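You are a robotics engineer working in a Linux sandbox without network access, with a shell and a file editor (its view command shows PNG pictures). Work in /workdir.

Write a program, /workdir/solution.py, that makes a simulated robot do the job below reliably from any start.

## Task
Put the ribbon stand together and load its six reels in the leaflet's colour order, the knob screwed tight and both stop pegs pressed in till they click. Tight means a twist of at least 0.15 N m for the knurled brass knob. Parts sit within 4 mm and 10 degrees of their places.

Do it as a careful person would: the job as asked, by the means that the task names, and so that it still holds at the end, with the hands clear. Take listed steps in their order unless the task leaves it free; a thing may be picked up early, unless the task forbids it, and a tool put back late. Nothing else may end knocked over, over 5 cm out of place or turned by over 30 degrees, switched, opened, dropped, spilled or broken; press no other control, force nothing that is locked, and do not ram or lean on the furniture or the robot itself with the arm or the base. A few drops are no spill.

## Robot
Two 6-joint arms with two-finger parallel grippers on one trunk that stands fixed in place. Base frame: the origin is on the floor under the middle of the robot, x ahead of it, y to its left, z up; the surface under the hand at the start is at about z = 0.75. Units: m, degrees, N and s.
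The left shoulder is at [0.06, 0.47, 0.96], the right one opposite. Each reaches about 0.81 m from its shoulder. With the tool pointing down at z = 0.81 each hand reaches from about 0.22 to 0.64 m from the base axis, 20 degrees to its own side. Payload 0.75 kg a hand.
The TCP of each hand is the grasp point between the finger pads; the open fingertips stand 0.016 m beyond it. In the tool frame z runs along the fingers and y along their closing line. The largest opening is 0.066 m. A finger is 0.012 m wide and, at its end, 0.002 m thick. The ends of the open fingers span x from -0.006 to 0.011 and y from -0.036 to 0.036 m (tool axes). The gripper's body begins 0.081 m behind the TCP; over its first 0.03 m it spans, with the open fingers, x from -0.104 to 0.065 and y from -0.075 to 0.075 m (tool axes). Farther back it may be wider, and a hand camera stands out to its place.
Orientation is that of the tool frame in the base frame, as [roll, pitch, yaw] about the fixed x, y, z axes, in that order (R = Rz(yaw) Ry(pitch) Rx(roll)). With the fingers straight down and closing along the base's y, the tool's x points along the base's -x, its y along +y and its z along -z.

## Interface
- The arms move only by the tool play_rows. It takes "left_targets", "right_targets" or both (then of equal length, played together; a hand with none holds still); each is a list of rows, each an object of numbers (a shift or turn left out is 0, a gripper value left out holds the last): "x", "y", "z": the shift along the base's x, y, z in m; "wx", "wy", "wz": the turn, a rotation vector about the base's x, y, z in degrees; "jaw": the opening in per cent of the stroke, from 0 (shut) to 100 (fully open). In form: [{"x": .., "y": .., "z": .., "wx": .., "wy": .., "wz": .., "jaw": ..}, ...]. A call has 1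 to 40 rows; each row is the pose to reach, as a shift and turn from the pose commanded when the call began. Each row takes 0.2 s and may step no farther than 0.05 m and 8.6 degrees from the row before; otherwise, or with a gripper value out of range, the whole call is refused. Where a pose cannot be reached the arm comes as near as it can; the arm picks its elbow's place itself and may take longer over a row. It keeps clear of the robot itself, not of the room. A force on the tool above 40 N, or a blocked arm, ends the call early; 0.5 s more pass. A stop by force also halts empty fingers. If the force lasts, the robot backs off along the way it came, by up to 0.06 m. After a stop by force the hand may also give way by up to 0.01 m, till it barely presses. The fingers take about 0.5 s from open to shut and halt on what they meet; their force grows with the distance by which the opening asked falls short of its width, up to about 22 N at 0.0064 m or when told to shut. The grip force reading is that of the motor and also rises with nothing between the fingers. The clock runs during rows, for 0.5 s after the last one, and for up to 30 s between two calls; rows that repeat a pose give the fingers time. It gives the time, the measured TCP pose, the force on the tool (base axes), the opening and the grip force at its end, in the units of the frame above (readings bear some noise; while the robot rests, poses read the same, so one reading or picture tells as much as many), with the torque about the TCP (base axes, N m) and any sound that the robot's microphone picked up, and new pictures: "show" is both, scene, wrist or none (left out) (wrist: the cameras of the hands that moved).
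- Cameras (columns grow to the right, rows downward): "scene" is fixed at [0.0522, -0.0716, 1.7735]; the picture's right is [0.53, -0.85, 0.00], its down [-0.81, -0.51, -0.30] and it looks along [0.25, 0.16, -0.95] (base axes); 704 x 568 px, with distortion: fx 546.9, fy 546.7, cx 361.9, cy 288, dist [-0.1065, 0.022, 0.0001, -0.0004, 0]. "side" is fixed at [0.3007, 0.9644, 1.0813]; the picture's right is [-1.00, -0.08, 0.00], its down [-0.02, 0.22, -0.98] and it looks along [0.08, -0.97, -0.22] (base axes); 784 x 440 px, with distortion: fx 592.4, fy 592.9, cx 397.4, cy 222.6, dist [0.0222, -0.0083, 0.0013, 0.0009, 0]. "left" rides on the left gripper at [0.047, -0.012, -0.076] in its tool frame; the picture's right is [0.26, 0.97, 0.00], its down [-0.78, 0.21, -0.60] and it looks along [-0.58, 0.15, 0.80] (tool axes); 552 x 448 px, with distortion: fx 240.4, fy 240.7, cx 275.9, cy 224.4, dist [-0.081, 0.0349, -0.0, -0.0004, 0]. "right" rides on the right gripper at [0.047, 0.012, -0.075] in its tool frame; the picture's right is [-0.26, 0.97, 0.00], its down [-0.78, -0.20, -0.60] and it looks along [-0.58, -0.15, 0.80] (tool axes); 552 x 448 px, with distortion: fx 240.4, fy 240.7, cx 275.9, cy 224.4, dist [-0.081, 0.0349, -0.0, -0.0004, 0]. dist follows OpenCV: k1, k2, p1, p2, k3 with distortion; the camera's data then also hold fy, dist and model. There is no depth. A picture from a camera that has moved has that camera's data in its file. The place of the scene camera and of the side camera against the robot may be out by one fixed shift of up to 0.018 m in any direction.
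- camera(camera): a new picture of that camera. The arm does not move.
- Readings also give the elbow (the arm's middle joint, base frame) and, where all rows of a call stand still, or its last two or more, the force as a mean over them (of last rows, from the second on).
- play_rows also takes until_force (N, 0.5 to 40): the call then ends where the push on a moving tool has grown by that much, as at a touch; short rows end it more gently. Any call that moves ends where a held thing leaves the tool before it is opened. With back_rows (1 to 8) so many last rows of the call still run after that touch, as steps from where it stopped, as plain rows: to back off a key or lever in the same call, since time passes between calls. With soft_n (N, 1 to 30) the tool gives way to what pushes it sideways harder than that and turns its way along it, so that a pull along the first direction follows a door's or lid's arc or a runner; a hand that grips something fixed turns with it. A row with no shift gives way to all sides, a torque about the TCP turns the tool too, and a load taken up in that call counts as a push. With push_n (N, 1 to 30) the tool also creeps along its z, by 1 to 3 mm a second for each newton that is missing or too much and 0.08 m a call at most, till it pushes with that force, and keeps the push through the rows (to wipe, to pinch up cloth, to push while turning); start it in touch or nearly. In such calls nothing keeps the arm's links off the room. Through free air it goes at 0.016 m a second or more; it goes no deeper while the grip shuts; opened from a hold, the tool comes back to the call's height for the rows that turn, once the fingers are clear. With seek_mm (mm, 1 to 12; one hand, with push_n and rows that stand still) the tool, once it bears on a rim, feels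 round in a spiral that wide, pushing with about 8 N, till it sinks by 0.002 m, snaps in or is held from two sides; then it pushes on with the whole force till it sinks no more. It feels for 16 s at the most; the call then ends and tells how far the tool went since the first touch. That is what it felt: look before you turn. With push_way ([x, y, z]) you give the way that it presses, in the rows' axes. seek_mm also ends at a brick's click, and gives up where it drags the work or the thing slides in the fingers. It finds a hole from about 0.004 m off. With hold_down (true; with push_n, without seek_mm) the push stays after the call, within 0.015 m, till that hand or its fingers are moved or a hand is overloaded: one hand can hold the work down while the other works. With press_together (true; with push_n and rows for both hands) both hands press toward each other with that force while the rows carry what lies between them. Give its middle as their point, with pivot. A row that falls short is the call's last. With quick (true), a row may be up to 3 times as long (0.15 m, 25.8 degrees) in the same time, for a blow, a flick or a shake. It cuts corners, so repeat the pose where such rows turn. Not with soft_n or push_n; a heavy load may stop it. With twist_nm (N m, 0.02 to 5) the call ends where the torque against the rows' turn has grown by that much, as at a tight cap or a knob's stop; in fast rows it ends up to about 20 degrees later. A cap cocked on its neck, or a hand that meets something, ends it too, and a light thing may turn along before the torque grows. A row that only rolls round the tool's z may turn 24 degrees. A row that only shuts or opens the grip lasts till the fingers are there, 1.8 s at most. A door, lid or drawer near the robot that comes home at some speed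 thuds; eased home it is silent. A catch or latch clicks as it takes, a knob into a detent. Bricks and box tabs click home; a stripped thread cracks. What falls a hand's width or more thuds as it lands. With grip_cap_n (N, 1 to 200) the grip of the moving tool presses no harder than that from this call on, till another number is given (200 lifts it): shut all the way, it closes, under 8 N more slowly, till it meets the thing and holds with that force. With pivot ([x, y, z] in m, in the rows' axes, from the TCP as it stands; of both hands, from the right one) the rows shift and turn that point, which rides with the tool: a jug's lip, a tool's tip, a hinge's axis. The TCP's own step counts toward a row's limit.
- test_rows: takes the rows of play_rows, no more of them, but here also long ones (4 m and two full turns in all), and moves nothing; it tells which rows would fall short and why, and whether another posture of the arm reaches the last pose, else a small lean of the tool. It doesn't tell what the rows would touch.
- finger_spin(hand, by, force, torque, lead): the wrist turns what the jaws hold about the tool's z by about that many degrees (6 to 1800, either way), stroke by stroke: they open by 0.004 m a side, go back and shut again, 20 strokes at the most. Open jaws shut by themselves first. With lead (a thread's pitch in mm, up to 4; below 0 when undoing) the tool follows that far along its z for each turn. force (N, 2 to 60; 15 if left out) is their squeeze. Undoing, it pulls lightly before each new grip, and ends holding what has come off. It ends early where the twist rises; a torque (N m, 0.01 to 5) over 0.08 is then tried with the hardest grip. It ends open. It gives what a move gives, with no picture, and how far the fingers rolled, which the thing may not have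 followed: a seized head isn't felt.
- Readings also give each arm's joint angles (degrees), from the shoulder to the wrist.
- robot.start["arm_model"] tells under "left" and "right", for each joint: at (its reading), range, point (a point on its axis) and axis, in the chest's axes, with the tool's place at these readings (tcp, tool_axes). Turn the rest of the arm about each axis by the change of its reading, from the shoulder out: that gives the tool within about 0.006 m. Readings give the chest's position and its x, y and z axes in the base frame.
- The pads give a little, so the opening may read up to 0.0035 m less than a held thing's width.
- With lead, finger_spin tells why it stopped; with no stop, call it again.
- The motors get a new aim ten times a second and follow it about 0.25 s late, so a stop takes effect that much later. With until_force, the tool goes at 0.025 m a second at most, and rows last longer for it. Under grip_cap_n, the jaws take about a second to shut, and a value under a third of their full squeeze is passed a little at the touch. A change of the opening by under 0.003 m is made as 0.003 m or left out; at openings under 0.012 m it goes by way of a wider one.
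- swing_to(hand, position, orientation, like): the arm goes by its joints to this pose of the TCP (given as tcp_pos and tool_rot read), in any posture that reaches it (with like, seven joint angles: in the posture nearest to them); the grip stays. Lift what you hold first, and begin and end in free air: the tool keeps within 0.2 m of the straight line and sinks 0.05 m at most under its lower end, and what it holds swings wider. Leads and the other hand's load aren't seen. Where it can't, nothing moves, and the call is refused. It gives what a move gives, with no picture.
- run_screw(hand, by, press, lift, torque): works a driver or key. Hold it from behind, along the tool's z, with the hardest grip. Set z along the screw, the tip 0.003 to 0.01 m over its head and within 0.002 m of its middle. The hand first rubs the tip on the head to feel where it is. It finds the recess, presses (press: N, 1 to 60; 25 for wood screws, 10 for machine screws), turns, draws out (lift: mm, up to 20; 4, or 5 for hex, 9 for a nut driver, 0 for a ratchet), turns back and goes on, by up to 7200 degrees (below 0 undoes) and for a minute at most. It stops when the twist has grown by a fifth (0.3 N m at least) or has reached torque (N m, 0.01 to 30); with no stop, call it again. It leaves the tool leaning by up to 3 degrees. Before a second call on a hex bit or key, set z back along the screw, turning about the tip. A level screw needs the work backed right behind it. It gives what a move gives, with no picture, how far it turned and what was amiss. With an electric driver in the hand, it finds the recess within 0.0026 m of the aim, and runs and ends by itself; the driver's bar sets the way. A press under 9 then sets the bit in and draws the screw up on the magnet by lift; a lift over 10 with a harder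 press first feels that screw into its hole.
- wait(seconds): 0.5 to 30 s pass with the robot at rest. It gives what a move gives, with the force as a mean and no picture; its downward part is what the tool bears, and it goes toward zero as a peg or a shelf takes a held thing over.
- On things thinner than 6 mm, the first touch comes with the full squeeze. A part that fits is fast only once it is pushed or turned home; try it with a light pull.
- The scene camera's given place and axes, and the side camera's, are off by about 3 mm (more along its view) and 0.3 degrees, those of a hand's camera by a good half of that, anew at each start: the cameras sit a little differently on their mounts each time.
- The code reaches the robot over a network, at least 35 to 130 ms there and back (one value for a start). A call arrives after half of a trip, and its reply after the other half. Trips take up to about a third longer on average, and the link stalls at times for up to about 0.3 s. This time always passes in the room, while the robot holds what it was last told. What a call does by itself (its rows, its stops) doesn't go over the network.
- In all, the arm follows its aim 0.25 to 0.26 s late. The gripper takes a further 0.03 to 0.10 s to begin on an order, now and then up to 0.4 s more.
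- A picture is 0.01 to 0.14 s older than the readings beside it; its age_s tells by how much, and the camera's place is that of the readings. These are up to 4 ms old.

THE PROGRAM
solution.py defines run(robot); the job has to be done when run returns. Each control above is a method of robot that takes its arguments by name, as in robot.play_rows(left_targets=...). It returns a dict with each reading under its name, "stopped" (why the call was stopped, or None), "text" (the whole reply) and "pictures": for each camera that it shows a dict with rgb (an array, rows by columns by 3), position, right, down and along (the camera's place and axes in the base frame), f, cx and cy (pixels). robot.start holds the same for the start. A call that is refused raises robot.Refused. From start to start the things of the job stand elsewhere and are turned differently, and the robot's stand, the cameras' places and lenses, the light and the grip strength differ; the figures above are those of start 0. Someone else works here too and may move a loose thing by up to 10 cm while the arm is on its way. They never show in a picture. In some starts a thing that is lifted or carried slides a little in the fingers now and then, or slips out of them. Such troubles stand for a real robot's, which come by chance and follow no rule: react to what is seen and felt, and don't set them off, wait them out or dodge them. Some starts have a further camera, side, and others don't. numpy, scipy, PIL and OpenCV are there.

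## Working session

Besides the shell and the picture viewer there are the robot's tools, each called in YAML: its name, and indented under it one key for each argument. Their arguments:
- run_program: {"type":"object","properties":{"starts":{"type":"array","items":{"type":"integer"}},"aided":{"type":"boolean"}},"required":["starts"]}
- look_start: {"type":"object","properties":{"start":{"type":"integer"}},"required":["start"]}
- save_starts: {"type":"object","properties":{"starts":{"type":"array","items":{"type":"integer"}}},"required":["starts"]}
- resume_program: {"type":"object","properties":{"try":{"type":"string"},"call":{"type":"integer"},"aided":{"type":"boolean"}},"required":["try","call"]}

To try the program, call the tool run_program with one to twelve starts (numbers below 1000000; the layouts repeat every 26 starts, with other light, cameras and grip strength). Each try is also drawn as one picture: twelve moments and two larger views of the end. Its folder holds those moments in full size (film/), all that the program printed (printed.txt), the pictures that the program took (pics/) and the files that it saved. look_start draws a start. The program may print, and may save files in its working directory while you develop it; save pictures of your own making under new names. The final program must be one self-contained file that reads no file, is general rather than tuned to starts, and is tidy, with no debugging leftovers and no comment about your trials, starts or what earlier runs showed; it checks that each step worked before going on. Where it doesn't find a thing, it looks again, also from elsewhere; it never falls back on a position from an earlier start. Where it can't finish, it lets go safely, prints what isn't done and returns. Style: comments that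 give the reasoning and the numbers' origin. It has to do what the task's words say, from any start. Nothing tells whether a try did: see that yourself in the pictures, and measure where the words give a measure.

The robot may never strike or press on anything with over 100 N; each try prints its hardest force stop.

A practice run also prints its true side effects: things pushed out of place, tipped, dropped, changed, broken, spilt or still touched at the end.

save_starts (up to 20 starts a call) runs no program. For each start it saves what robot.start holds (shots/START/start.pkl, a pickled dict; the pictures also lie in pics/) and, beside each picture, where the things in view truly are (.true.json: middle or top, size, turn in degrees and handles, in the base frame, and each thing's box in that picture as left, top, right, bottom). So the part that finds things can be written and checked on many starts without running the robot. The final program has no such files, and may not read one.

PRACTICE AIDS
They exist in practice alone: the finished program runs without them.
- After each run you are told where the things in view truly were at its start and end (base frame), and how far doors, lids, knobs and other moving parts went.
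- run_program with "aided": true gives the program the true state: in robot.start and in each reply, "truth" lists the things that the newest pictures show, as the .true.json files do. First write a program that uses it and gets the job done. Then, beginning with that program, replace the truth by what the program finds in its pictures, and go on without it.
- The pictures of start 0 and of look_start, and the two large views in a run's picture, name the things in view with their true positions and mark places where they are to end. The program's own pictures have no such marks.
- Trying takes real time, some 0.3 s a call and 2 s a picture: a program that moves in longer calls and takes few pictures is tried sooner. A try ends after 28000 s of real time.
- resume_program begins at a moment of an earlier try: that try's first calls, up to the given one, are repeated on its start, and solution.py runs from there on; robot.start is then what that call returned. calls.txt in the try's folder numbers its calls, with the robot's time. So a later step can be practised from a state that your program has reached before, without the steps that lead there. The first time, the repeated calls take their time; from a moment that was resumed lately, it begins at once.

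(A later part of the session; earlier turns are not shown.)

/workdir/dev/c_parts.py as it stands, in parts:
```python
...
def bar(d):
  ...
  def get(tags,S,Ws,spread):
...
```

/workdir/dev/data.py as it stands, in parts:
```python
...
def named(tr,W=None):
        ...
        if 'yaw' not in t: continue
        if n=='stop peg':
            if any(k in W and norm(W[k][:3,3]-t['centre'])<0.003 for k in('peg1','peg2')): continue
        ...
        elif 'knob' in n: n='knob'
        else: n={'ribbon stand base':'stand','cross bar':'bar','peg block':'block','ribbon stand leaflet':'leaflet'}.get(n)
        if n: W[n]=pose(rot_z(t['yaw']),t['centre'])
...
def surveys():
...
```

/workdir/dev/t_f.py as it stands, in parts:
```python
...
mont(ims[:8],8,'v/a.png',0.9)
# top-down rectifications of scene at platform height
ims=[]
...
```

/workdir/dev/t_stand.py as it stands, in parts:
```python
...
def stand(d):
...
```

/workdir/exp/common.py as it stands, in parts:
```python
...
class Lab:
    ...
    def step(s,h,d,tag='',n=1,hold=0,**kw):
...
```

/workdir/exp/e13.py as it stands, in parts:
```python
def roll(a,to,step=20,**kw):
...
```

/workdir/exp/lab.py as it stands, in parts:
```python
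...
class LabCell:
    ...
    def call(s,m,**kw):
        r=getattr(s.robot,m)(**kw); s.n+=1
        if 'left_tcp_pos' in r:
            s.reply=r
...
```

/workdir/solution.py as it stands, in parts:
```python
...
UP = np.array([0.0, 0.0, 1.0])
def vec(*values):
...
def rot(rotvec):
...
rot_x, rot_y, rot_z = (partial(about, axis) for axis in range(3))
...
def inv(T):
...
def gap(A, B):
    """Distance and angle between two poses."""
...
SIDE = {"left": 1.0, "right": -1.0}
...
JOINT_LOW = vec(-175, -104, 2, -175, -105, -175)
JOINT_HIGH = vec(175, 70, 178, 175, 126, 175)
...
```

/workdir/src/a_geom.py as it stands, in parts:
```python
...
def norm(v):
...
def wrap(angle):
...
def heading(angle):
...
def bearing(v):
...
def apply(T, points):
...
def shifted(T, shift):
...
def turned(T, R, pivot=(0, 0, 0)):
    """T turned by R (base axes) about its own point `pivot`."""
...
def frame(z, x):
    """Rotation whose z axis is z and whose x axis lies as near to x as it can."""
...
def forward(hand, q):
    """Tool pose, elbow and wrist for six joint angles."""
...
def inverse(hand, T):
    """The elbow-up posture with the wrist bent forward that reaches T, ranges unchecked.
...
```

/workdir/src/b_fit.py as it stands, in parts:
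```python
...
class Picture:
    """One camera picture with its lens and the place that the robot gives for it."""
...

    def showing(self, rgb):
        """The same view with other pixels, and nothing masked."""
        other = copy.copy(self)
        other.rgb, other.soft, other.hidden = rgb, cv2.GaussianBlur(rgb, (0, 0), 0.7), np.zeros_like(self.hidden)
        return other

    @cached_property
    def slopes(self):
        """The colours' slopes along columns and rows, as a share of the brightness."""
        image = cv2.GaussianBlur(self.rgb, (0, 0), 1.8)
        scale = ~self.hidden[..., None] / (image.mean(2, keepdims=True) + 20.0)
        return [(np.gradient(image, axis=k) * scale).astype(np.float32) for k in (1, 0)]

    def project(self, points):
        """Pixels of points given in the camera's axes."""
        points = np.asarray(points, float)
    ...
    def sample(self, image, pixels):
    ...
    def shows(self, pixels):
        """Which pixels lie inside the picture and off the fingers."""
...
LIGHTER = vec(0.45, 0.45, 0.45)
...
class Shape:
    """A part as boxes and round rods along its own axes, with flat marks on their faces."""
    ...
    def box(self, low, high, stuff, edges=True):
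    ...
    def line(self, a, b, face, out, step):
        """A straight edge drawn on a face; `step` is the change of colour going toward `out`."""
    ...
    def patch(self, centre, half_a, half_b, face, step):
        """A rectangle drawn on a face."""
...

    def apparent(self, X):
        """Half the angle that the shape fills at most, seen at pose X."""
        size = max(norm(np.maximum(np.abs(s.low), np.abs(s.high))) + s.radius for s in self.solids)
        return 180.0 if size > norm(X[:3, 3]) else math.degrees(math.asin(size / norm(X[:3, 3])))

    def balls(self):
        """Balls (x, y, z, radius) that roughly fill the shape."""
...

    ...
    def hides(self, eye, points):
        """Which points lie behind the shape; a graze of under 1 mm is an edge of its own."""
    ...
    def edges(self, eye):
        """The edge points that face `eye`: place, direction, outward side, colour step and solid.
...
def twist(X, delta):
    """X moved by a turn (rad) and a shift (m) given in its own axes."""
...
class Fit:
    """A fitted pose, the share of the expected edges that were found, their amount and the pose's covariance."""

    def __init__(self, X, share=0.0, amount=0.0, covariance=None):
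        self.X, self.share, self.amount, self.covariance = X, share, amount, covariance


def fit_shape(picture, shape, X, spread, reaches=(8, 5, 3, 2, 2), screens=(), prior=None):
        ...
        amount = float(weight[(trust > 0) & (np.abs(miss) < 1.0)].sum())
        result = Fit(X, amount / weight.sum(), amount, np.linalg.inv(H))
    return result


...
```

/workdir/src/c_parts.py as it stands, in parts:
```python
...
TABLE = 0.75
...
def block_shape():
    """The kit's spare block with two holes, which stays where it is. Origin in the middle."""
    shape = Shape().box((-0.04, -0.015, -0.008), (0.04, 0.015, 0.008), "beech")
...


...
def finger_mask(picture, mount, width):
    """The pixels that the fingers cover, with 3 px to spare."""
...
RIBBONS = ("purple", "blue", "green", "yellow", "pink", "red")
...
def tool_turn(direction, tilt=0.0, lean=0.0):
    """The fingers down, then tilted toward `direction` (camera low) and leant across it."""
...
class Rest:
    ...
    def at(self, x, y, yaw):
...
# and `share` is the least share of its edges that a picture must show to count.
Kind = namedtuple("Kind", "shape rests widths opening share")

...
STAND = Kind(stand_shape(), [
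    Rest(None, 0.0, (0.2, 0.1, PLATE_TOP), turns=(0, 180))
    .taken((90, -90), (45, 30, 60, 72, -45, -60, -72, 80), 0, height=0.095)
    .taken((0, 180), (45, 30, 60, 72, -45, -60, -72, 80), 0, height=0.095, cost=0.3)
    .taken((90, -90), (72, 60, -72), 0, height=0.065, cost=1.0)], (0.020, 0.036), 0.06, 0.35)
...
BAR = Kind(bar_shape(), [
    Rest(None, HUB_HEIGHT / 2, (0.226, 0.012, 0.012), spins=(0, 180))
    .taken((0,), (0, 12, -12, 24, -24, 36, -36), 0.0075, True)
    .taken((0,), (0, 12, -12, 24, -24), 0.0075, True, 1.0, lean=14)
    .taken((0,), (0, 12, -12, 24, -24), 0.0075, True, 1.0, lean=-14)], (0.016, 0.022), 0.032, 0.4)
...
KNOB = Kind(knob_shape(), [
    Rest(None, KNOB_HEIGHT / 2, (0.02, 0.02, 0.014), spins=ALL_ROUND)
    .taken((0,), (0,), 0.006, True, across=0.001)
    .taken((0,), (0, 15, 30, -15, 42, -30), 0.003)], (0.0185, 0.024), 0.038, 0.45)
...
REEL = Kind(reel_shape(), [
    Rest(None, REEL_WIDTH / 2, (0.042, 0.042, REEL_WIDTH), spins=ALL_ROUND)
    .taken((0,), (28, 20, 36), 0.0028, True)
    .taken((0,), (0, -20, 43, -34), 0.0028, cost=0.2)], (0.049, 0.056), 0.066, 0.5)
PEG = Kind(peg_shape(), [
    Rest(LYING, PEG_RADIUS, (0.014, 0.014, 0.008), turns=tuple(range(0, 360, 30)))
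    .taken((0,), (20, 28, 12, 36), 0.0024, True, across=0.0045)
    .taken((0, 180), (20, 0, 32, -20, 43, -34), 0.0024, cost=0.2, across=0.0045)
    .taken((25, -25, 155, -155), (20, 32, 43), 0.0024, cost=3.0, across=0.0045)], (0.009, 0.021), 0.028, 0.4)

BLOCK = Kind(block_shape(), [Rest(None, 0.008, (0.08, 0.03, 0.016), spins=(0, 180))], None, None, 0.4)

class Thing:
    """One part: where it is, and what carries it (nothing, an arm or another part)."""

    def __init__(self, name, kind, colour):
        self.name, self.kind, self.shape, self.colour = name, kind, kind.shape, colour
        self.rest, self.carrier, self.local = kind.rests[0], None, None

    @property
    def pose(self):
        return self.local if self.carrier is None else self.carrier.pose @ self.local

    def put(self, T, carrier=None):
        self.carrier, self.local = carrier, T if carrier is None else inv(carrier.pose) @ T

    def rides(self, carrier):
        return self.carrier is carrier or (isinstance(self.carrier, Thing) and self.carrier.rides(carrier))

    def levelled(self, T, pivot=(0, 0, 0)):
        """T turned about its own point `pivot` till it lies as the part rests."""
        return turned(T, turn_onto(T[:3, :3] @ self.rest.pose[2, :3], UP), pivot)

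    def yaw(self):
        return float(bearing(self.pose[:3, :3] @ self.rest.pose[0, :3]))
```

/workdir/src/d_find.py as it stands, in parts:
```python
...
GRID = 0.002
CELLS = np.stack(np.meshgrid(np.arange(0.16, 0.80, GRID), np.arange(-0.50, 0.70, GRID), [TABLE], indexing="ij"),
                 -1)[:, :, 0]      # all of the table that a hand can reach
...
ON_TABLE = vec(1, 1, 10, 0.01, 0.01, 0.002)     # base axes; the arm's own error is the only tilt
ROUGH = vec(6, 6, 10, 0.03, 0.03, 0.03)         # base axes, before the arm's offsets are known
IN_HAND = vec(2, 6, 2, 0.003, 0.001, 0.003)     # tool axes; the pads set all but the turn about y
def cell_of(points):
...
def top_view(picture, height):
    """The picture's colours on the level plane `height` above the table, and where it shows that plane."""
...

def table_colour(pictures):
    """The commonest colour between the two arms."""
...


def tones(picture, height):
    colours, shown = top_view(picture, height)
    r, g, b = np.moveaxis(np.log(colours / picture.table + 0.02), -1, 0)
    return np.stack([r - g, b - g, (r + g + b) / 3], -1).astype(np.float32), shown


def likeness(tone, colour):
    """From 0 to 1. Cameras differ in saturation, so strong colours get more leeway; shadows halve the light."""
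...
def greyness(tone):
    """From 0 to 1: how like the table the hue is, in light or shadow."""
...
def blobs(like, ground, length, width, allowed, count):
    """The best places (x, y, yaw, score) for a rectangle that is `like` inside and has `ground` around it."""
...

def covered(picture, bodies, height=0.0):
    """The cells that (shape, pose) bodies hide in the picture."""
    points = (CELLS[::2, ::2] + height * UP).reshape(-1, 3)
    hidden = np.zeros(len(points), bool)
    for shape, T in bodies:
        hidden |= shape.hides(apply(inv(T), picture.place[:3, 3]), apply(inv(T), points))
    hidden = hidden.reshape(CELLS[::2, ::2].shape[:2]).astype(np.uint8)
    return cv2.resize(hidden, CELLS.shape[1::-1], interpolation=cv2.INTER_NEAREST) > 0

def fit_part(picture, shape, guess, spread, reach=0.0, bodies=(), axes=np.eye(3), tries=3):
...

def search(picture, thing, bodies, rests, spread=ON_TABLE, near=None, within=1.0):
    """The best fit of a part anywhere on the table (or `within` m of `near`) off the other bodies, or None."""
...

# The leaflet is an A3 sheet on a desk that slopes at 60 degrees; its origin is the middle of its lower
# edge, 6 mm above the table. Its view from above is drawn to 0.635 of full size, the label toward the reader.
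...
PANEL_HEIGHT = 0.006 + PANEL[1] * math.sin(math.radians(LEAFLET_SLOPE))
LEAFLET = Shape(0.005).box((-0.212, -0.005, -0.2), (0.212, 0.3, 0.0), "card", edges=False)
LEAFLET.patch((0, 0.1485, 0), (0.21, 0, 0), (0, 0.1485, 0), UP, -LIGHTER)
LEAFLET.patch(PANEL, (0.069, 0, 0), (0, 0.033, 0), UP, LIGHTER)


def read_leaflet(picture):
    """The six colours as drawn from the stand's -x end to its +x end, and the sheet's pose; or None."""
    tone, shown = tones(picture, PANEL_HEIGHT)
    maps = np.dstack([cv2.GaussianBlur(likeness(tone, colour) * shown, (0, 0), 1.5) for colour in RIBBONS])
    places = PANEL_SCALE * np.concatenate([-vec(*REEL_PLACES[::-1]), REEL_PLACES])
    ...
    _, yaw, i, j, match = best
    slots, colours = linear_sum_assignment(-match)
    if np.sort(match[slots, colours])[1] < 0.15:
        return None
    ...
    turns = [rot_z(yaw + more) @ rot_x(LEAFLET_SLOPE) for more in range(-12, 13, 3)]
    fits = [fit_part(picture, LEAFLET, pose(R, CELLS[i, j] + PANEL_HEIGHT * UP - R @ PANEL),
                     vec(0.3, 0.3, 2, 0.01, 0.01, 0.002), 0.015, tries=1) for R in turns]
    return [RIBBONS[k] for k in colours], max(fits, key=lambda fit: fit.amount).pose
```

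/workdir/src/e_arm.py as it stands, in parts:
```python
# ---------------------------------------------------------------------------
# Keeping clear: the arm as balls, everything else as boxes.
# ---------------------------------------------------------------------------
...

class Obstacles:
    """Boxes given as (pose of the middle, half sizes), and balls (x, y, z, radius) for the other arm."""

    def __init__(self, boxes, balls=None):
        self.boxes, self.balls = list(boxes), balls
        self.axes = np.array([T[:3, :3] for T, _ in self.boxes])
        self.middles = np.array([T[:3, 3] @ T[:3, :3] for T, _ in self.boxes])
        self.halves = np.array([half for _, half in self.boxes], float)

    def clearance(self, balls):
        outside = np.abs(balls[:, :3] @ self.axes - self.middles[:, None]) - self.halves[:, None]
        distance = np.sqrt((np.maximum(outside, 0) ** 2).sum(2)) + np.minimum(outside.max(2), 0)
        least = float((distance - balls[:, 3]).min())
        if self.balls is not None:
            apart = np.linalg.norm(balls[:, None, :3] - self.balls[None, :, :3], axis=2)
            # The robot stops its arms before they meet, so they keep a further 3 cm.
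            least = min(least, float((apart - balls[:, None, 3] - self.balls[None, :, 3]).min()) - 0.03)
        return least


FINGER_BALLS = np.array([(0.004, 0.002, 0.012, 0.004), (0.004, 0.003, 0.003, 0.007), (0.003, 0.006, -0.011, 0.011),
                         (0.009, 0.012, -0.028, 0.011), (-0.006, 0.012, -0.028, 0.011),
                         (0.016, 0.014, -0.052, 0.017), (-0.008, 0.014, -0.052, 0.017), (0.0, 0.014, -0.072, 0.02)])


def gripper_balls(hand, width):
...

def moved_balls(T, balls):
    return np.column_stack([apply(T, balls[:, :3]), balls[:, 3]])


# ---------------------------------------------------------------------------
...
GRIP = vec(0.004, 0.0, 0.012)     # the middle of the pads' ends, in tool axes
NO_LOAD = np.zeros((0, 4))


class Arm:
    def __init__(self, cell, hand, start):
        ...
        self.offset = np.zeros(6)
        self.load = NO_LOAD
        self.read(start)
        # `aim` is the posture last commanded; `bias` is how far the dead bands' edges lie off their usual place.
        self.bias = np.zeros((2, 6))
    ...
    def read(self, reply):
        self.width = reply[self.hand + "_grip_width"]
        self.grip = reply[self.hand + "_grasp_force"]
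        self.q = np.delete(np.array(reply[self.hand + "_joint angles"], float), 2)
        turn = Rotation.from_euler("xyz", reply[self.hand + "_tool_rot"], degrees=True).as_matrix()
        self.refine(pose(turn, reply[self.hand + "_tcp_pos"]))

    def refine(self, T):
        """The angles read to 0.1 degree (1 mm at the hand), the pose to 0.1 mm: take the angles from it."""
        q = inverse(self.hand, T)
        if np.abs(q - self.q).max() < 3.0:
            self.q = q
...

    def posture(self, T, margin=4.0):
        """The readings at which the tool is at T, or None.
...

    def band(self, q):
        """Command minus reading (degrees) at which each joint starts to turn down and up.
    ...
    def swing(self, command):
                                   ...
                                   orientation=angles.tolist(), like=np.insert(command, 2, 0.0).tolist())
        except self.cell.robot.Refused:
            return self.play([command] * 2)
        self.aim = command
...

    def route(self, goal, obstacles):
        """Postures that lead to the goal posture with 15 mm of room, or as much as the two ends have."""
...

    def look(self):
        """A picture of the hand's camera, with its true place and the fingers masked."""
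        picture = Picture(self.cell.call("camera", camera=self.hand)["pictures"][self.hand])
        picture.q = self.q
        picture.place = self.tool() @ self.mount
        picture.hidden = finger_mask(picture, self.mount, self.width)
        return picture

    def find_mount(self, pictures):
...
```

View /workdir/v/a.png

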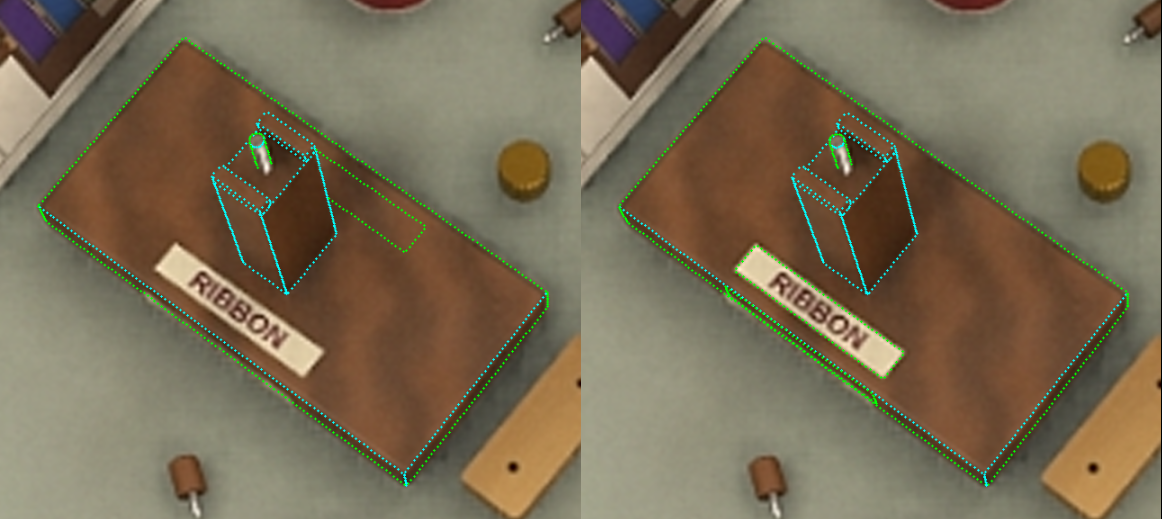

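```bash
cd /workdir && python3 - <<'E'
s=open('src/d_find.py').read()
a=s.index("def search("); b=s.index("# The leaflet is an A3")
s=s[:a]+'''def fit_thing(picture, thing, guesses, spread, reach, others, axes=np.eye(3), tries=3):
    """The best fit from several guesses. Of the other things, those that it carries go with each guess."""
    fits = [fit_part(picture, thing.shape, guess, spread, reach, [
        (other.shape, guess @ inv(thing.pose) @ other.pose if other.rides(thing) else other.pose) for other in others
    ], axes, tries) for guess in guesses]
    return max(fits, key=lambda fit: fit.amount)


def colour_match(picture, thing, T):
    """How much of the part's blob has its colour if it lies at T."""
    length, width, height = thing.rest.blob
    spots = np.stack(np.meshgrid(np.linspace(-0.4, 0.4, 9) * length, np.linspace(-0.4, 0.4, 9) * width, [height]), -1)
    pixels = picture.project(apply(inv(picture.place) @ T @ inv(thing.rest.pose), spots[:, :, 0]))
    shown = picture.shows(pixels)
    like = likeness(tones(picture.sample(picture.soft, pixels), picture.table), thing.colour)
    return float(like[shown].mean()) if shown.any() else 0.0


def search(picture, thing, others, rests, spread=ON_TABLE, within=None):
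    """The best fit of a part anywhere on the table clear of the others, or `within` m of its place; or None."""
    best = None
    for rest in rests:
        length, width, height = rest.blob
        colours, shown = top_view(picture, height)
        tone = tones(colours, picture.table)
        if within:
            allowed = shown & (np.linalg.norm((CELLS - thing.pose[:3, 3])[..., :2], axis=-1) < within)
        else:
            allowed = shown & ~covered(picture, [other for other in others if not other.rides(thing)], height)
        like = likeness(tone, thing.colour) * shown
        for x, y, yaw, score in blobs(like, greyness(tone), length, width, allowed, 3):
            fit = fit_thing(picture, thing, rest.at(x, y, yaw + np.array(rest.turns)), spread, 0.012, others, tries=2)
            fit.rest, fit.merit = rest, fit.share * math.sqrt(score)
            if fit.share > thing.kind.share and (best is None or fit.merit > best.merit):
                best = fit
    return best


'''+s[b:]
s=s.replace('''def tones(picture, height):
    colours, shown = top_view(picture, height)
    r, g, b = np.moveaxis(np.log(colours / picture.table + 0.02), -1, 0)
    return np.stack([r - g, b - g, (r + g + b) / 3], -1).astype(np.float32), shown
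''','''def tones(colours, table):
    r, g, b = np.moveaxis(np.log(colours / table + 0.02), -1, 0)
    return np.stack([r - g, b - g, (r + g + b) / 3], -1).astype(np.float32)
''')
s=s.replace('''    tone, shown = tones(picture, PANEL_HEIGHT)
''','''    colours, shown = top_view(picture, PANEL_HEIGHT)
    tone = tones(colours, picture.table)
''').replace('''    slots, colours = linear_sum_assignment(-match)
    if np.sort(match[slots, colours])[1] < 0.15:''','''    slots, order = linear_sum_assignment(-match)
    if np.sort(match[slots, order])[1] < 0.15:''').replace("for k in colours]","for k in order]")
s=s.replace('''def covered(picture, bodies, height=0.0):
    """The cells that (shape, pose) bodies hide in the picture."""''','''def covered(picture, things, height=0.0):
    """The cells (at that height) that the things hide in the picture."""''').replace('''    for shape, T in bodies:
        hidden |= shape.hides(apply(inv(T), picture.place[:3, 3]), apply(inv(T), points))
''','''    for thing in things:
        hidden |= thing.shape.hides(apply(inv(thing.pose), picture.place[:3, 3]), apply(inv(thing.pose), points))
''')
s=s.replace('''LEAFLET = Shape(0.005).box((-0.212, -0.005, -0.2), (0.212, 0.3, 0.0), "card", edges=False)
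LEAFLET.patch((0, 0.1485, 0), (0.21, 0, 0), (0, 0.1485, 0), UP, -LIGHTER)
LEAFLET.patch(PANEL, (0.069, 0, 0), (0, 0.033, 0), UP, LIGHTER)
''','''

def leaflet_shape():
    shape = Shape(0.005).box((-0.212, -0.005, -0.2), (0.212, 0.3, 0.0), "card", edges=False)
    shape.patch((0, 0.1485, 0), (0.21, 0, 0), (0, 0.1485, 0), UP, -LIGHTER)
    shape.patch(PANEL, (0.069, 0, 0), (0, 0.033, 0), UP, LIGHTER)
    return shape


LEAFLET = Kind(leaflet_shape())
''').replace("fit_part(picture, LEAFLET, pose","fit_part(picture, LEAFLET.shape, pose")
open('src/d_find.py','w').write(s)

s=open('src/c_parts.py').read()
s=s.replace('''Kind = namedtuple("Kind", "shape rests widths opening share")''','''Kind = namedtuple("Kind", "shape rests widths opening share", defaults=([None], None, None, 0.4))''')
s=s.replace('''spins=(0, 180))], None, None, 0.4)''','''spins=(0, 180))])''')
s=s.replace('''    def __init__(self, name, kind, colour):
        self.name, self.kind, self.shape, self.colour = name, kind, kind.shape, colour
        self.rest, self.carrier, self.local = kind.rests[0], None, None
''','''    def __init__(self, name, kind, colour=None, place=None):
        self.name, self.kind, self.shape, self.colour = name, kind, kind.shape, colour
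        self.rest, self.carrier, self.local = kind.rests[0], None, place
''')
open('src/c_parts.py','w').write(s)

s=open('src/b_fit.py').read()
s=s.replace('''    def apparent(self, X):
        """Half the angle that the shape fills at most, seen at pose X."""
        size = max(norm(np.maximum(np.abs(s.low), np.abs(s.high))) + s.radius for s in self.solids)
        return 180.0 if size > norm(X[:3, 3]) else math.degrees(math.asin(size / norm(X[:3, 3])))
''','''    @cached_property
    def size(self):
        """No point of the shape lies further than this from its origin."""
        return max(norm(np.maximum(np.abs(s.low), np.abs(s.high))) + s.radius for s in self.solids)

    def apparent(self, X):
        """Half the angle that the shape fills at most, seen at pose X."""
        return 180.0 if self.size > norm(X[:3, 3]) else math.degrees(math.asin(self.size / norm(X[:3, 3])))
''')
s=s.replace('''    """A fitted pose, the share of the expected edges that were found, their amount and the pose's covariance."""

    def __init__(self, X, share=0.0, amount=0.0, covariance=None):
        self.X, self.share, self.amount, self.covariance = X, share, amount, covariance
''','''    """A fitted pose in the camera's axes, the share of the expected edges that were found, and their amount."""

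    def __init__(self, X, share=0.0, amount=0.0):
        self.X, self.share, self.amount = X, share, amount
''').replace("amount, np.linalg.inv(H))","amount)")
open('src/b_fit.py','w').write(s)

s=open('src/e_arm.py').read()
a=s.index("class Obstacles"); b=s.index("FINGER_BALLS =")
s=s[:a]+'''class Obstacles:
    """Things to keep clear of, and a map of how far each cell of the table lies from unknown clutter."""

    def __init__(self, things, clutter):
        self.bodies, self.clutter = [(thing.shape, thing.pose) for thing in things], clutter

    def clearance(self, centres, radii):
        """The room round each ball, counted up to 5 cm."""
        points, radii = centres.reshape(-1, 3), np.broadcast_to(radii, centres.shape[:-1]).ravel()
        room = np.full(len(points), 0.05)
        for shape, T in self.bodies:
            near = np.flatnonzero(np.linalg.norm(points - T[:3, 3], axis=1) < shape.size + 0.05 + radii)
            room[near] = np.minimum(room[near], shape.distance(apply(inv(T), points[near])) - radii[near])
        return room.reshape(centres.shape[:-1])

    def crowding(self, centres, radii):
        """How deep each ball is in the clutter, if that is 5 cm high."""
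        above = np.maximum(centres[..., 2] - TABLE - 0.05, 0)
        return np.maximum(radii + 0.005 - np.hypot(self.clutter[cell_of(centres)], above), 0)


# The robot refuses to come nearer to its own platform than this box.
PLATFORM = Kind(Shape().box((-0.2, -0.6, 0.0), (0.187, 0.6, 0.842), "steel", edges=False))

'''+s[b:]
s=s.replace("# Keeping clear: the arm as balls, everything else as boxes.","# Keeping clear: the arm as balls among the things' shapes.")
s=s.replace('''def moved_balls(T, balls):
    return np.column_stack([apply(T, balls[:, :3]), balls[:, 3]])
''','''def moved_balls(T, balls):
    """The centres of balls carried by one pose or many."""
    return balls[:, :3] @ np.swapaxes(T[..., :3, :3], -1, -2) + T[..., None, :3, 3]
''')
s=s.replace('''NO_LOAD = np.zeros((0, 4))
''','''FOREARM_BALLS = np.array([(0.15, 0.047), (0.3, 0.04), (0.5, 0.025), (0.7, 0.03), (1.0, 0.045)])  # share, radius
PARKED = vec(-20, -15, 100, 0, 85, 0)     # swung out to its own side, out of the scene camera's view of the parts
''')
s=s.replace('''        self.load = NO_LOAD
        self.read(start)
''','''        self.table = None       # the table's colour in this hand's camera
        self.way_out = None     # the shift that takes the hand back into free air from where it works
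        self.read(start)
''')
s=s.replace('''        self.grip = reply[self.hand + "_grasp_force"]
''','''        self.torque = np.array(reply[self.hand + "_wrist_torque"], float)
''')
s=s.replace('''        self.refine(pose(turn, reply[self.hand + "_tcp_pos"]))

    def refine(self, T):
        """The angles read to 0.1 degree (1 mm at the hand), the pose to 0.1 mm: take the angles from it."""
        q = inverse(self.hand, T)
''','''        # The angles read to 0.1 degree (1 mm at the hand), the pose to 0.1 mm: take the angles from it.
        q = inverse(self.hand, pose(turn, reply[self.hand + "_tcp_pos"]))
''')
a=s.index("    def posture("); b=s.index("    def band(")
s=s[:a]+'''    @property
    def pose(self):
        return self.tool()

    def margins(self, T):
        """The readings at which the tool is at T, and how far each lies inside its range.

        Under 15 degrees of wrist bend the robot might flip the wrist; a nearly straight elbow
        (at 11 degrees) can't be steered outward.
        """
        q = wrap(inverse(self.hand, T) - self.offset)
        low = np.maximum(JOINT_LOW, (-180, -180, 18 - self.offset[2], -180, 11, -180))
        return q, np.minimum(q - low, JOINT_HIGH - q)

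    def posture(self, T, margin=2.0):
        q, margins = self.margins(T)
        return q if margins.min() > margin else None

    def balls(self, q, width, load=np.zeros((0, 4))):
        """Centres and radii: the fingers first, then the gripper, its load and the forearm."""
        T, elbow, wrist = forward(self.hand, q + self.offset)
        hand = np.vstack([gripper_balls(self.hand, width), load])
        forearm = wrist[..., None, :] + FOREARM_BALLS[:, :1] * (elbow - wrist)[..., None, :]
        return np.concatenate([moved_balls(T, hand), forearm], -2), np.concatenate([hand[:, 3], FOREARM_BALLS[:, 1]])

    def strain(self, runs, width, obstacles):
        """How awkward each run of tool poses is, from 0 up; infinite where it can't be done.

        A joint within 25 degrees of its end costs up to 2, and so does a gap of under 15 mm.
        """
        q, margins = self.margins(runs)
        # The last 10 degrees of the elbow give only 5 mm of reach; they are kept for corrections.
        margins = margins.min(-2) - (0, 0, 10, 0, 3, 0)
        cost = 2 * (np.maximum(1 - margins / 25, 0) ** 2).sum(-1) + 0.3 * ((q[..., 3::2] / (120, 180)) ** 2).sum(-1).max(-1)
        cost[(margins.min(-1) < 4) | (np.ptp(q, axis=-2).max(-1) > 90)] = np.inf
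        able = np.isfinite(cost)
        centres, radii = self.balls(q[able], width)
        over_table = (centres[..., 2] - radii - TABLE)[..., 2 * len(FINGER_BALLS):]
        room = np.minimum(obstacles.clearance(centres, radii).min((1, 2)), over_table.min((1, 2)))
        cost[able] += np.where(room > 0.001, 2 * np.maximum(1 - room / 0.015, 0) ** 2, np.inf)
        cost[able] += 300 * obstacles.crowding(centres, radii).max((1, 2))
        return cost

'''+s[b:]
a=s.index("    def route("); b=s.index("    def look(")
s=s[:a]+'''    def roll(self, angle, step, **options):
        """Turn the last joint alone by `angle`, `step` degrees a row; a stop ends it."""
        count = math.ceil(abs(angle) / step)
        commands = [self.aim + vec(0, 0, 0, 0, 0, angle * (k + 1) / count) for k in range(count)]
        for first in range(0, count, int(170 / step)):
            reply = self.play(commands[first:first + int(170 / step)], **options)
            if reply["stopped"]:
                break
        return reply

    def withdraw(self):
        way, self.way_out = self.way_out, None
        for share in (1.0, 0.6, 0.3) if way is not None else ():
            if self.line(self.tool(), shifted(self.tool(), share * way), 0.008):
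                return self.glide(shifted(self.tool(), share * way))

    def route(self, goal, obstacles, width, load):
        """Postures that lead to the goal posture with 15 mm of room, or as much as the two ends have."""
        def room(postures):
            centres, radii = self.balls(np.array(postures), width, load)
            return np.minimum(obstacles.clearance(centres, radii), centres[..., 2] - radii - TABLE - 0.015).min(-1)

        def clear(corners):
            postures = []
            for a, b in zip(corners, corners[1:]):
                count = int(max(np.abs(b - a)[:3].sum() / 2.0, np.abs(b - a)[3:].sum() / 6.0)) + 1
                postures += [a + (b - a) * (k + 1) / count for k in range(count)]
            ramp = 0.001 * np.arange(len(postures))
            return np.all(room(postures) > np.minimum(np.minimum(ends[0] + ramp, ends[1] + ramp[::-1]), 0.015))

        def raised(q, lift):
            # Drawing the shoulder back lifts the hand; the wrist makes up for it.
            return np.clip(q + (0, -lift, 0, 0, lift * math.cos(math.radians(q[3])), 0),
                           np.maximum(JOINT_LOW + 5, (-180, -180, 25, -180, 15, -180)), JOINT_HIGH - 5)

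        def options():
            straight = self.line(self.tool(), self.tool(goal), 0.02) if len(load) else None
            if straight and np.abs(straight[0] - self.q).max() < 30:
                yield straight[:-1]
            for a, b in ((0, 0), (8, 0), (0, 8), (8, 8), (16, 0), (0, 16), (16, 8), (8, 16), (16, 16), (25, 25)):
                yield [raised(self.q, a)] * (a > 0) + [raised(goal, b)] * (b > 0)
            generator = np.random.default_rng(0)
            for _ in range(400):
                yield [raised(q + generator.normal(0, 1, 6) * (10, 0, 12, 12, 12, 15), generator.uniform(5, 35))
                       for q in (self.q, goal)]

        ends = room([self.q, goal]) - 0.002
        for vias in options():
            if clear([self.q] + vias + [goal]):
                return [self.q] + vias + [goal]
        raise Trouble(f"the {self.hand} arm finds no free way")

    def travel(self, goal, obstacles, load, jaw=None):
        """Go to a posture round the obstacles, easing in at the end."""
        corners = self.route(goal, obstacles, max(self.width, jaw or 0.0), load)
        postures = []
        for a, b in zip(corners, corners[1:]):
            length = max(np.abs(b - a) / (5.0, 5.0, 7.0, 7.0, 8.0, 12.0))
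            count = int(max(length, gap(self.tool(a), self.tool(b))[1] / 7.0)) + 1
            shares = (np.arange(count) + 1) / count
            if b is goal:
                shares = np.concatenate([shares[:-1], 1 - vec(0.4, 0.1, 0) / count])
            postures += [a + (b - a) * share for share in shares]
        self.bias *= 0.5
        self.follow(postures, jaw)
        if np.abs(self.q - goal).max() > 8.0:
            raise Trouble(f"the {self.hand} arm did not get where it was sent")

'''+s[b:]
s=s.replace('''        picture.q = self.q
        picture.place = self.tool() @ self.mount
        picture.hidden = finger_mask(picture, self.mount, self.width)
        return picture
''','''        picture.q, picture.width_then = self.q, self.width
        return self.place(picture)

    def place(self, picture):
        picture.place, picture.table = self.tool(picture.q) @ self.mount, self.table
        picture.hidden = finger_mask(picture, self.mount, picture.width_then)
        return picture
''').replace("width_then","opening")
s=s.replace("        except self.cell.robot.Refused:\n","        except Refusal:\n")
s=s.replace('''class Obstacles:''','''class Refusal(Trouble):
    """The robot would not take a call; nothing has moved."""


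class Obstacles:''')
open('src/e_arm.py','w').write(s)
E
cat > src/f_cell.py <<'E'
# ---------------------------------------------------------------------------
# The work cell: the link to the robot, and what is known of the things in it.
# ---------------------------------------------------------------------------
# Hand poses (for the left; x, y, z, turn, tilt, way of tilt) that show the table from all
# sides and turn every joint a good deal, so that their offsets can be told apart.
VIEWS = ((0.30, 0.30, 0.96, -25, 0, 0), (0.27, 0.08, 0.95, 0, 25, -30), (0.47, 0.18, 0.97, -165, 0, 0),
         (0.45, 0.28, 0.96, -100, 30, -90), (0.42, 0.20, 0.96, 90, 55, -90))


class Moved(Trouble):
    """A part was seen, but not where it was expected."""


class Cell:
    def __init__(self, robot):
        self.robot = robot
        self.arms = [Arm(self, hand, robot.start) for hand in SIDE]
        self.stand, self.bar = Thing("stand", STAND, "walnut"), Thing("cross bar", BAR, "beech")
        self.knob, self.block = Thing("knob", KNOB, "brass"), Thing("spare block", BLOCK, "beech")
        self.reels = {colour: Thing(f"{colour} reel", REEL, colour) for colour in RIBBONS}
        self.pegs = [Thing("stop peg", PEG, "walnut") for _ in range(2)]
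        # Large and telling things come first; each that is found is ruled out for the next.
        self.parts = [self.stand, *self.reels.values(), self.bar, self.block, self.knob, *self.pegs]
        self.leaflet, self.platform = Thing("leaflet", LEAFLET), Thing("platform", PLATFORM, place=np.eye(4))
        self.order = None
        self.scene_error = np.eye(4)
        # How far each cell lies from anything but bare table, and from unknown things.
        self.bare = np.zeros(CELLS.shape[:2])
        self.clutter = np.ones(CELLS.shape[:2])

    def call(self, control, **arguments):
        try:
            reply = getattr(self.robot, control)(**arguments)
        except self.robot.Refused as refusal:
            raise Refusal(f"{control} was refused: {refusal}") from None
        if "left_tcp_pos" in reply:
            for arm in self.arms:
                arm.read(reply)
        return reply

    def known(self, *but):
        """The things whose place is known, but for those named."""
        return [thing for thing in (self.platform, self.leaflet, *self.parts)
                if thing.known and not any(thing is other for other in but)]

    def held(self, arm):
        return next((part for part in self.parts if part.carrier is arm), None)

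    def obstacles(self, *but):
        """All known things but those named and those that a hand carries."""
        return Obstacles([thing for thing in self.known(*but) if not any(thing.rides(arm) for arm in self.arms)],
                         self.clutter)

    def travel(self, arm, q, jaw=None):
        load = [np.column_stack([moved_balls(inv(arm.pose) @ part.pose, part.shape.balls), part.shape.balls[:, 3]])
                for part in self.parts if part.rides(arm)]
        arm.travel(q, self.obstacles(), np.vstack(load + [np.zeros((0, 4))]), jaw)

    def park(self, arm):
        if np.abs(arm.q - PARKED).max() > 5.0:
            self.travel(arm, PARKED)

    def move(self, arm, T, jaw=None):
        """Send a hand to a pose in free air. Only one arm works at a time, so they never meet."""
        for other in self.arms:
            if other is not arm:
                self.park(other)
        q = arm.posture(T)
        if q is None:
            raise Trouble(f"the {arm.hand} arm can't reach its goal")
        self.travel(arm, q, jaw)

    # -- Looking from afar --------------------------------------------------
    def scene_picture(self):
        for arm in self.arms:
            self.park(arm)
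        picture = Picture(self.call("camera", camera="scene")["pictures"]["scene"])
        picture.place = picture.place @ self.scene_error
        picture.table = table_colour([picture])
        return picture

    def tour(self, arm, lift=0.0):
        """Pictures from the five views, each raised till the hand has 4 cm of room."""
        side = SIDE[arm.hand]
        for x, y, z, turn, tilt, way in VIEWS:
            T = pose(rot(np.cross(heading(side * way), UP) * tilt) @ tool_turn(side * turn), (x, side * y, z + lift))
            for _ in range(6):
                if self.obstacles(self.platform).clearance(*arm.balls(arm.margins(T)[0], STROKE)).min() < 0.04:
                    T = shifted(T, 0.01 * UP)
            if arm.posture(T) is not None:
                self.move(arm, T, None if self.held(arm) else STROKE)
                yield arm.look()

    def find(self, picture, part):
        """Look for a part all over the table, in the way that it lay before and then in all others."""
        fit = (search(picture, part, self.known(part), [part.rest])
               or search(picture, part, self.known(part), [rest for rest in part.kind.rests if rest is not part.rest]))
        if fit:
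            before = part.local
            part.rest, part.missing = fit.rest, False
            part.put(part.levelled(fit.pose))
            # Reels may hide the stand's label by now, and nobody turns the stand right round.
            if part is self.stand and self.bar.rides(part) and before[:3, 0] @ part.pose[:3, 0] < 0:
                part.put(turned(part.pose, rot_z(180)))
        return bool(fit)

    def survey(self, picture=None):
        """Bring the places of all loose parts up to date, and map the free table."""
        picture = picture or self.scene_picture()
        if self.order is None:
            self.order, self.leaflet.local = read_leaflet(picture) or (None, None)
        loose = [part for part in self.parts if part.carrier is None]
        for part in loose:
            if part.known:
                fit = fit_thing(picture, part, [part.pose], ON_TABLE, 0.0, self.known(part))
                part.missing = (fit.share < 0.6 or gap(fit.pose, part.pose)[0] > 0.008
                                or colour_match(picture, part, fit.pose) < 0.15)
        for part in loose:
            if not part.known:
                self.find(picture, part)
        self.map_table(picture)

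    def map_table(self, picture):
        colours, shown = top_view(picture, 0.0)
        tone = tones(cv2.GaussianBlur(colours, (0, 0), 1.0), picture.table)
        parts = [part for part in self.known(self.platform, self.leaflet) if not any(map(part.rides, self.arms))]
        # The parts stand on bare table; 8 mm round them belong to their blurred edges.
        under_parts = ndimage.binary_dilation(covered(picture, parts), iterations=4)
        lit = shown & (tone[..., 2] > -1.0)
        bare = (lit & (greyness(tone) > 0.3)) | under_parts
        self.bare = GRID * ndimage.distance_transform_edt(ndimage.binary_closing(bare, iterations=2))
        clutter = ndimage.binary_opening(lit & ~bare, iterations=3)
        self.clutter = GRID * ndimage.distance_transform_edt(~clutter)

    def require(self, *parts):
        """Make sure that the parts and the leaflet are found; the hands look where the scene camera can't."""
        def wanting():
            return [thing for thing in (self.leaflet, *parts) if not thing.known]

        for arm in self.arms:
            for picture in self.tour(arm) if wanting() and arm.table is not None else ():
                if self.order is None:
                    self.order, self.leaflet.local = read_leaflet(picture) or (None, None)
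                for part in parts:
                    if not part.known:
                        self.find(picture, part)
                if not wanting():
                    break
        if wanting():
            raise Trouble(f"the {wanting()[0].name} is not to be seen")

    # -- The joints' offsets ------------------------------------------------
    def calibrate(self):
        """Find each joint's offset, each hand camera's seat and the scene camera's error.

        All three cameras look at the same parts; the errors are those that make them agree.
        """
        scene = self.scene_picture()
        self.survey(scene)
        views = []
        for arm in self.arms:
            pictures = list(self.tour(arm))
            if not arm.find_mount(pictures):
                raise Trouble(f"the {arm.hand} camera does not make out its fingers")
            arm.table = table_colour(pictures)
            views += [(arm, picture) for picture in pictures]
        given = scene.place @ inv(self.scene_error)
        for rough in (True, False):
            marks = self.landmarks(scene, None, False)
            for arm, picture in views:
                marks += self.landmarks(arm.place(picture), arm, rough)
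            misses = self.adjust(marks, given)
            scene.place = given @ self.scene_error
            for part in self.parts:
                part.missing = True
            self.survey(scene)
        for arm in self.arms:
            agreeing = {id(mark.picture) for mark, miss in zip(marks, misses) if mark.arm is arm and miss < 2.5}
            if len(agreeing) < 3:
                raise Trouble(f"the {arm.hand} camera does not agree with the others")

    def landmarks(self, picture, arm, rough):
        """Where the picture shows the reels' middles and two points each of the bar and the stand."""
        marks = []
        for part in (self.stand, self.bar, *self.reels.values()):
            if not part.known:
                continue
            if rough:
                fit = search(picture, part, self.known(part), [part.rest], ROUGH, within=0.09)
            else:
                fit = fit_thing(picture, part, [part.pose], ON_TABLE * (2, 2, 1, 1, 1, 3), 0.01, self.known(part))
            if fit and fit.share > 0.7 and fit.amount > (25 if part.kind is REEL else 60):
                way = np.sign(fit.pose[:3, 0] @ part.pose[:3, 0])
                for x in (0.0,) if part.kind is REEL else (-0.07, 0.07):
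                    marks.append(Landmark((part.name, x), apply(part.pose, (x, 0, 0))[:2], part.rest.pose[2, 3],
                                          arm, picture, apply(fit.X, (way * x, 0, 0))))
        return marks

    def adjust(self, marks, given):
        """Solve for the errors and the landmarks' places together; gives each sighting's miss in its own scatter."""
        keys = list(dict.fromkeys(mark.key for mark in marks))
        places = np.array([next(mark.place for mark in marks if mark.key == key) for key in keys])
        # Joints read up to 6 degrees out; the scene camera sits 0.3 degrees and up to 2 cm off.
        scatter = np.concatenate([np.full(12, 3.0), np.radians(np.full(3, 0.3)), np.full(3, 0.012)])

        def misses(values):
            rows = []
            for mark in marks:
                if mark.arm is None:
                    camera = twist(given, values[12:18])
                else:
                    offset = values[:12].reshape(2, 6)[self.arms.index(mark.arm)]
                    camera = forward(mark.arm.hand, mark.picture.q + offset)[0] @ mark.arm.mount
                point = np.append(values[18:].reshape(-1, 2)[keys.index(mark.key)], TABLE + mark.height)
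                miss = frame(mark.seen, (1, 0, 0)).T @ ((point - camera[:3, 3]) @ camera[:3, :3] - mark.seen)
                # Across its ray a sighting is good to 2 mm; along it, it rests on the apparent size.
                rows.append(miss / (0.002, 0.002, 0.002 + 6 * norm(mark.seen) ** 2 / mark.picture.f))
            return np.array(rows)

        def residuals(values, weights):
            return np.concatenate([(misses(values) * weights[:, None]).ravel(), values[:18] / scatter])

        values = np.concatenate([arm.offset for arm in self.arms] + [np.zeros(6), places.ravel()])
        weights = np.ones(len(marks))
        # Wrong sightings lose their weight step by step.
        for leeway in (8.0, 4.0, 2.5, 2.5):
            values = least_squares(residuals, values, args=(weights,), x_scale="jac", max_nfev=8).x
            sizes = np.linalg.norm(misses(values), axis=1)
            weights = 1 / (1 + (sizes / leeway) ** 2)
        for arm, offset in zip(self.arms, values[:12].reshape(2, 6)):
            arm.offset = offset
        self.scene_error = twist(np.eye(4), values[12:18])
        return sizes

    # -- Looking closely ----------------------------------------------------
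    def watch(self, picture, part, reach, pivot=(0, 0, 0)):
        """Take a loose part's place from a close picture; `reach` is how far out it may be and still count."""
        before = part.pose
        # From afar a peg's pin can be mistaken for its shadow.
        turns = (0, 180) if part.kind is PEG and reach > 0.01 else (0,)
        fit = fit_thing(picture, part, [turned(before, rot_z(turn)) for turn in turns], ON_TABLE, reach, self.known(part))
        if fit.share > part.kind.share and (part.kind is STAND or colour_match(picture, part, fit.pose) > 0.1):
            part.put(part.levelled(fit.pose, pivot))
            distance, angle = gap(part.pose, before)
            if distance < reach + 0.004 and angle < 25.0:
                return
        else:
            part.missing = True
        raise Moved(f"the {part.name} is not where it was")

    def check_hold(self, arm, picture=None):
        """Measure how the part lies in the fingers; it may have slid, or be gone."""
        part = self.held(arm)
        if not part.kind.widths[0] < arm.width < part.kind.widths[1]:
            self.lose(part)
        picture = picture or arm.look()
        # A peg is so small that the margin round the fingers would hide most of it.
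        view = picture.showing(picture.rgb) if part.kind is PEG else picture
        for slack in (1, 3):
            guesses = [part.pose] + [turned(part.pose, rot(arm.pose[:3, 1] * turn)) for turn in (-15, 15) * (slack > 1)]
            fit = fit_thing(view, part, guesses, slack * IN_HAND, 0.003 * (slack - 1), self.known(part), arm.pose[:3, :3])
            if fit.share > part.kind.share:
                return part.put(fit.pose, arm)
        raise Trouble(f"the {part.name} can't be made out in the fingers")

    def lose(self, part):
        part.put(part.pose)
        part.missing = True
        raise Trouble(f"the {part.name} is no longer in the fingers")


Landmark = namedtuple("Landmark", "key place height arm picture seen")


E
python3 - <<'E'
s=open('/workdir/src/c_parts.py').read()
s=s.replace('''        self.rest, self.carrier, self.local = kind.rests[0], None, place
''','''        self.rest, self.carrier, self.local = kind.rests[0], None, place
        self.missing = False

    @property
    def known(self):
        return self.local is not None and not self.missing
''')
open('/workdir/src/c_parts.py','w').write(s)
s=open('/workdir/src/b_fit.py').read()
s=s.replace("    def balls(self):","    @cached_property\n    def balls(self):")
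s=s.replace('''        other = copy.copy(self)
''','''        other = copy.copy(self)
        other.__dict__.pop("slopes", None)
''')
open('/workdir/src/b_fit.py','w').write(s)
E
cat > dev/t_cal.py <<'E'
from data import *
np.set_printoptions(precision=2)
class Fake:
    class Refused(Exception): pass
def offline(d):
    r=Fake(); r.start=d['start']; c=Cell(r)
    def scene():
        P=Picture(d['scene']['pictures']['scene']); P.place=P.place@c.scene_error; P.table=table_colour([P]); return P
    def tour(arm):
        for h,q,w,p,tr in d['views']:
            if h==arm.hand:
                P=Picture(p); P.q,P.opening=q,w; yield arm.place(P)
    c.scene_picture=scene; c.tour=tour; return c
def tname(p): return {'cross bar':'bar','spare block':'block','stop peg':'peg'}.get(p.name,p.name.split()[0])
if __name__=='__main__':
  _adj=Cell.adjust
  def adj(s,marks,given):
    m=_adj(s,marks,given); print('   ',[f"{a and a.hand[0]}:{sum(k.arm is a for k in marks)}/{sum(k.arm is a and x>3 for k,x in zip(marks,m))} v{len({id(k.picture) for k in marks if k.arm is a})} {np.median([x for k,x in zip(marks,m) if k.arm is a]):.2f}" for a in s.arms+[None]],s.arms[0].offset,s.arms[1].offset); return m
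  Cell.adjust=adj; out={}
  for k,d in list(surveys().items())[int(sys.argv[1]):int(sys.argv[2])]:
    t0=time.time(); c=offline(d); c.calibrate(); W=d['W']; e=[]
    for p in c.parts:
        if not p.known: e.append(p.name+' NONE'); continue
        m=min((m for m in W if m.rstrip('12')==tname(p)),key=lambda m:norm(W[m][:2,3]-p.pose[:2,3])); e.append('%.0f,%.0f'%tuple((p.pose[:2,3]-W[m][:2,3])*1000))
    print(k,f'{time.time()-t0:.0f}s',' '.join(e),'yaw',round(wrap(c.stand.yaw()-bearing(W['stand'][:3,0]))))
    del c.scene_picture,c.tour; c.robot=None; pickle.dump({'bare':c.bare,'clutter':c.clutter,'off':[a.offset for a in c.arms]},open(f'/workdir/v/cal{k}.pkl','wb'))
E
cd dev; (OMP_NUM_THREADS=1 python3 t_cal.py 0 3 > /tmp/c1.txt 2>&1 & OMP_NUM_THREADS=1 python3 t_cal.py 6 9 > /tmp/c2.txt 2>&1; wait); cat /tmp/c1.txt /tmp/c2.txt
```

```text
    ['l:16/2 v5 0.65', 'r:28/0 v5 0.66', 'None:10/0 v1 0.35'] [-1.13 -0.99  0.87  3.47 -2.35  3.33] [-0.33 -0.02 -0.19 -0.18 -0.67  0.2 ]
    ['l:29/0 v5 0.67', 'r:35/0 v5 0.69', 'None:10/0 v1 0.25'] [-1.07 -0.9   0.73  3.44 -2.3   3.46] [-0.38 -0.08 -0.11 -0.2  -0.65  0.23]
27 56s 9,-4 6,-1 6,-1 7,-2 6,-0 7,-3 7,-1 6,-2 7,-3 7,-3 7,-7 10,-4 yaw 1
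    ['l:24/1 v5 0.58', 'r:25/2 v5 0.88', 'None:10/0 v1 0.27'] [-0.09 -0.63  0.68  0.78 -2.08 -0.74] [-0.7  -0.26 -0.29  1.23  0.67 -2.11]
    ['l:31/0 v5 0.53', 'r:34/0 v5 0.76', 'None:10/0 v1 0.27'] [-0.07 -0.61  0.66  0.75 -2.02 -0.74] [-0.7  -0.32 -0.24  1.23  0.66 -2.09]
29 53s 4,-1 3,0 4,-0 1,-2 4,-1 3,-2 1,-3 2,-0 3,-2 2,-2 1,5 7,-0 yaw 0
    ['l:24/2 v5 0.43', 'r:20/2 v5 0.95', 'None:10/0 v1 0.28'] [-0.77 -0.09 -0.23  1.47  0.03 -2.21] [ 1.52 -0.08  0.03 -4.59 -1.49  3.48]
    ['l:35/0 v5 0.38', 'r:30/0 v5 0.82', 'None:10/0 v1 0.16'] [-0.76 -0.1  -0.28  1.44  0.04 -2.26] [ 1.49 -0.34  0.45 -4.68 -1.78  3.23]
30 55s 6,-3 6,-2 5,1 6,-3 4,0 4,-3 5,-3 3,-0 5,-2 5,1 9,4 6,-8 yaw 0
    ['l:31/0 v5 0.65', 'r:16/1 v5 1.14', 'None:10/0 v1 0.73'] [-1.7  -0.78  0.65  2.03  2.19  0.28] [ 1.62  0.08  0.01 -2.22 -2.51 -2.54]
    ['l:38/0 v5 0.60', 'r:27/0 v5 0.94', 'None:10/0 v1 0.70'] [-1.93 -0.7   0.53  2.09  2.29  0.28] [ 1.5  -0.07  0.15 -2.26 -2.77 -2.7 ]
38 55s 4,6 -2,9 -1,8 4,4 -5,7 -1,6 6,7 -1,4 2,4 5,2 5,10 7,9 yaw 1
    ['l:19/0 v5 0.63', 'r:17/2 v5 0.94', 'None:10/0 v1 0.28'] [-0.32 -0.4   0.4  -0.03  0.17  6.13] [-1.35 -0.09 -0.84  4.05  1.32 -1.08]
    ['l:30/1 v5 0.76', 'r:31/0 v5 0.88', 'None:10/0 v1 0.32'] [-0.45 -0.6   0.52 -0.08  0.14  6.18] [-1.38  0.04 -1.16  4.01  1.52 -1.27]
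40 54s 2,3 -1,2 -0,3 2,2 -2,5 3,3 4,2 1,2 1,2 -2,2 8,3 -1,5 yaw 1
    ['l:25/0 v5 0.63', 'r:22/1 v5 0.54', 'None:10/0 v1 0.22'] [ 0.36  0.41 -0.69 -1.37  1.45  1.9 ] [-1.   -0.6   0.4   2.64  0.59 -0.84]
    ['l:30/0 v5 0.62', 'r:35/0 v5 0.54', 'None:10/0 v1 0.17'] [ 0.34  0.33 -0.57 -1.42  1.43  1.87] [-0.96 -0.63  0.42  2.7   0.54 -0.68]
44 55s -0,1 -1,1 -0,1 -3,1 0,1 -2,0 -1,-1 -2,2 -1,0 -0,1 -6,0 3,2 yaw 0
```

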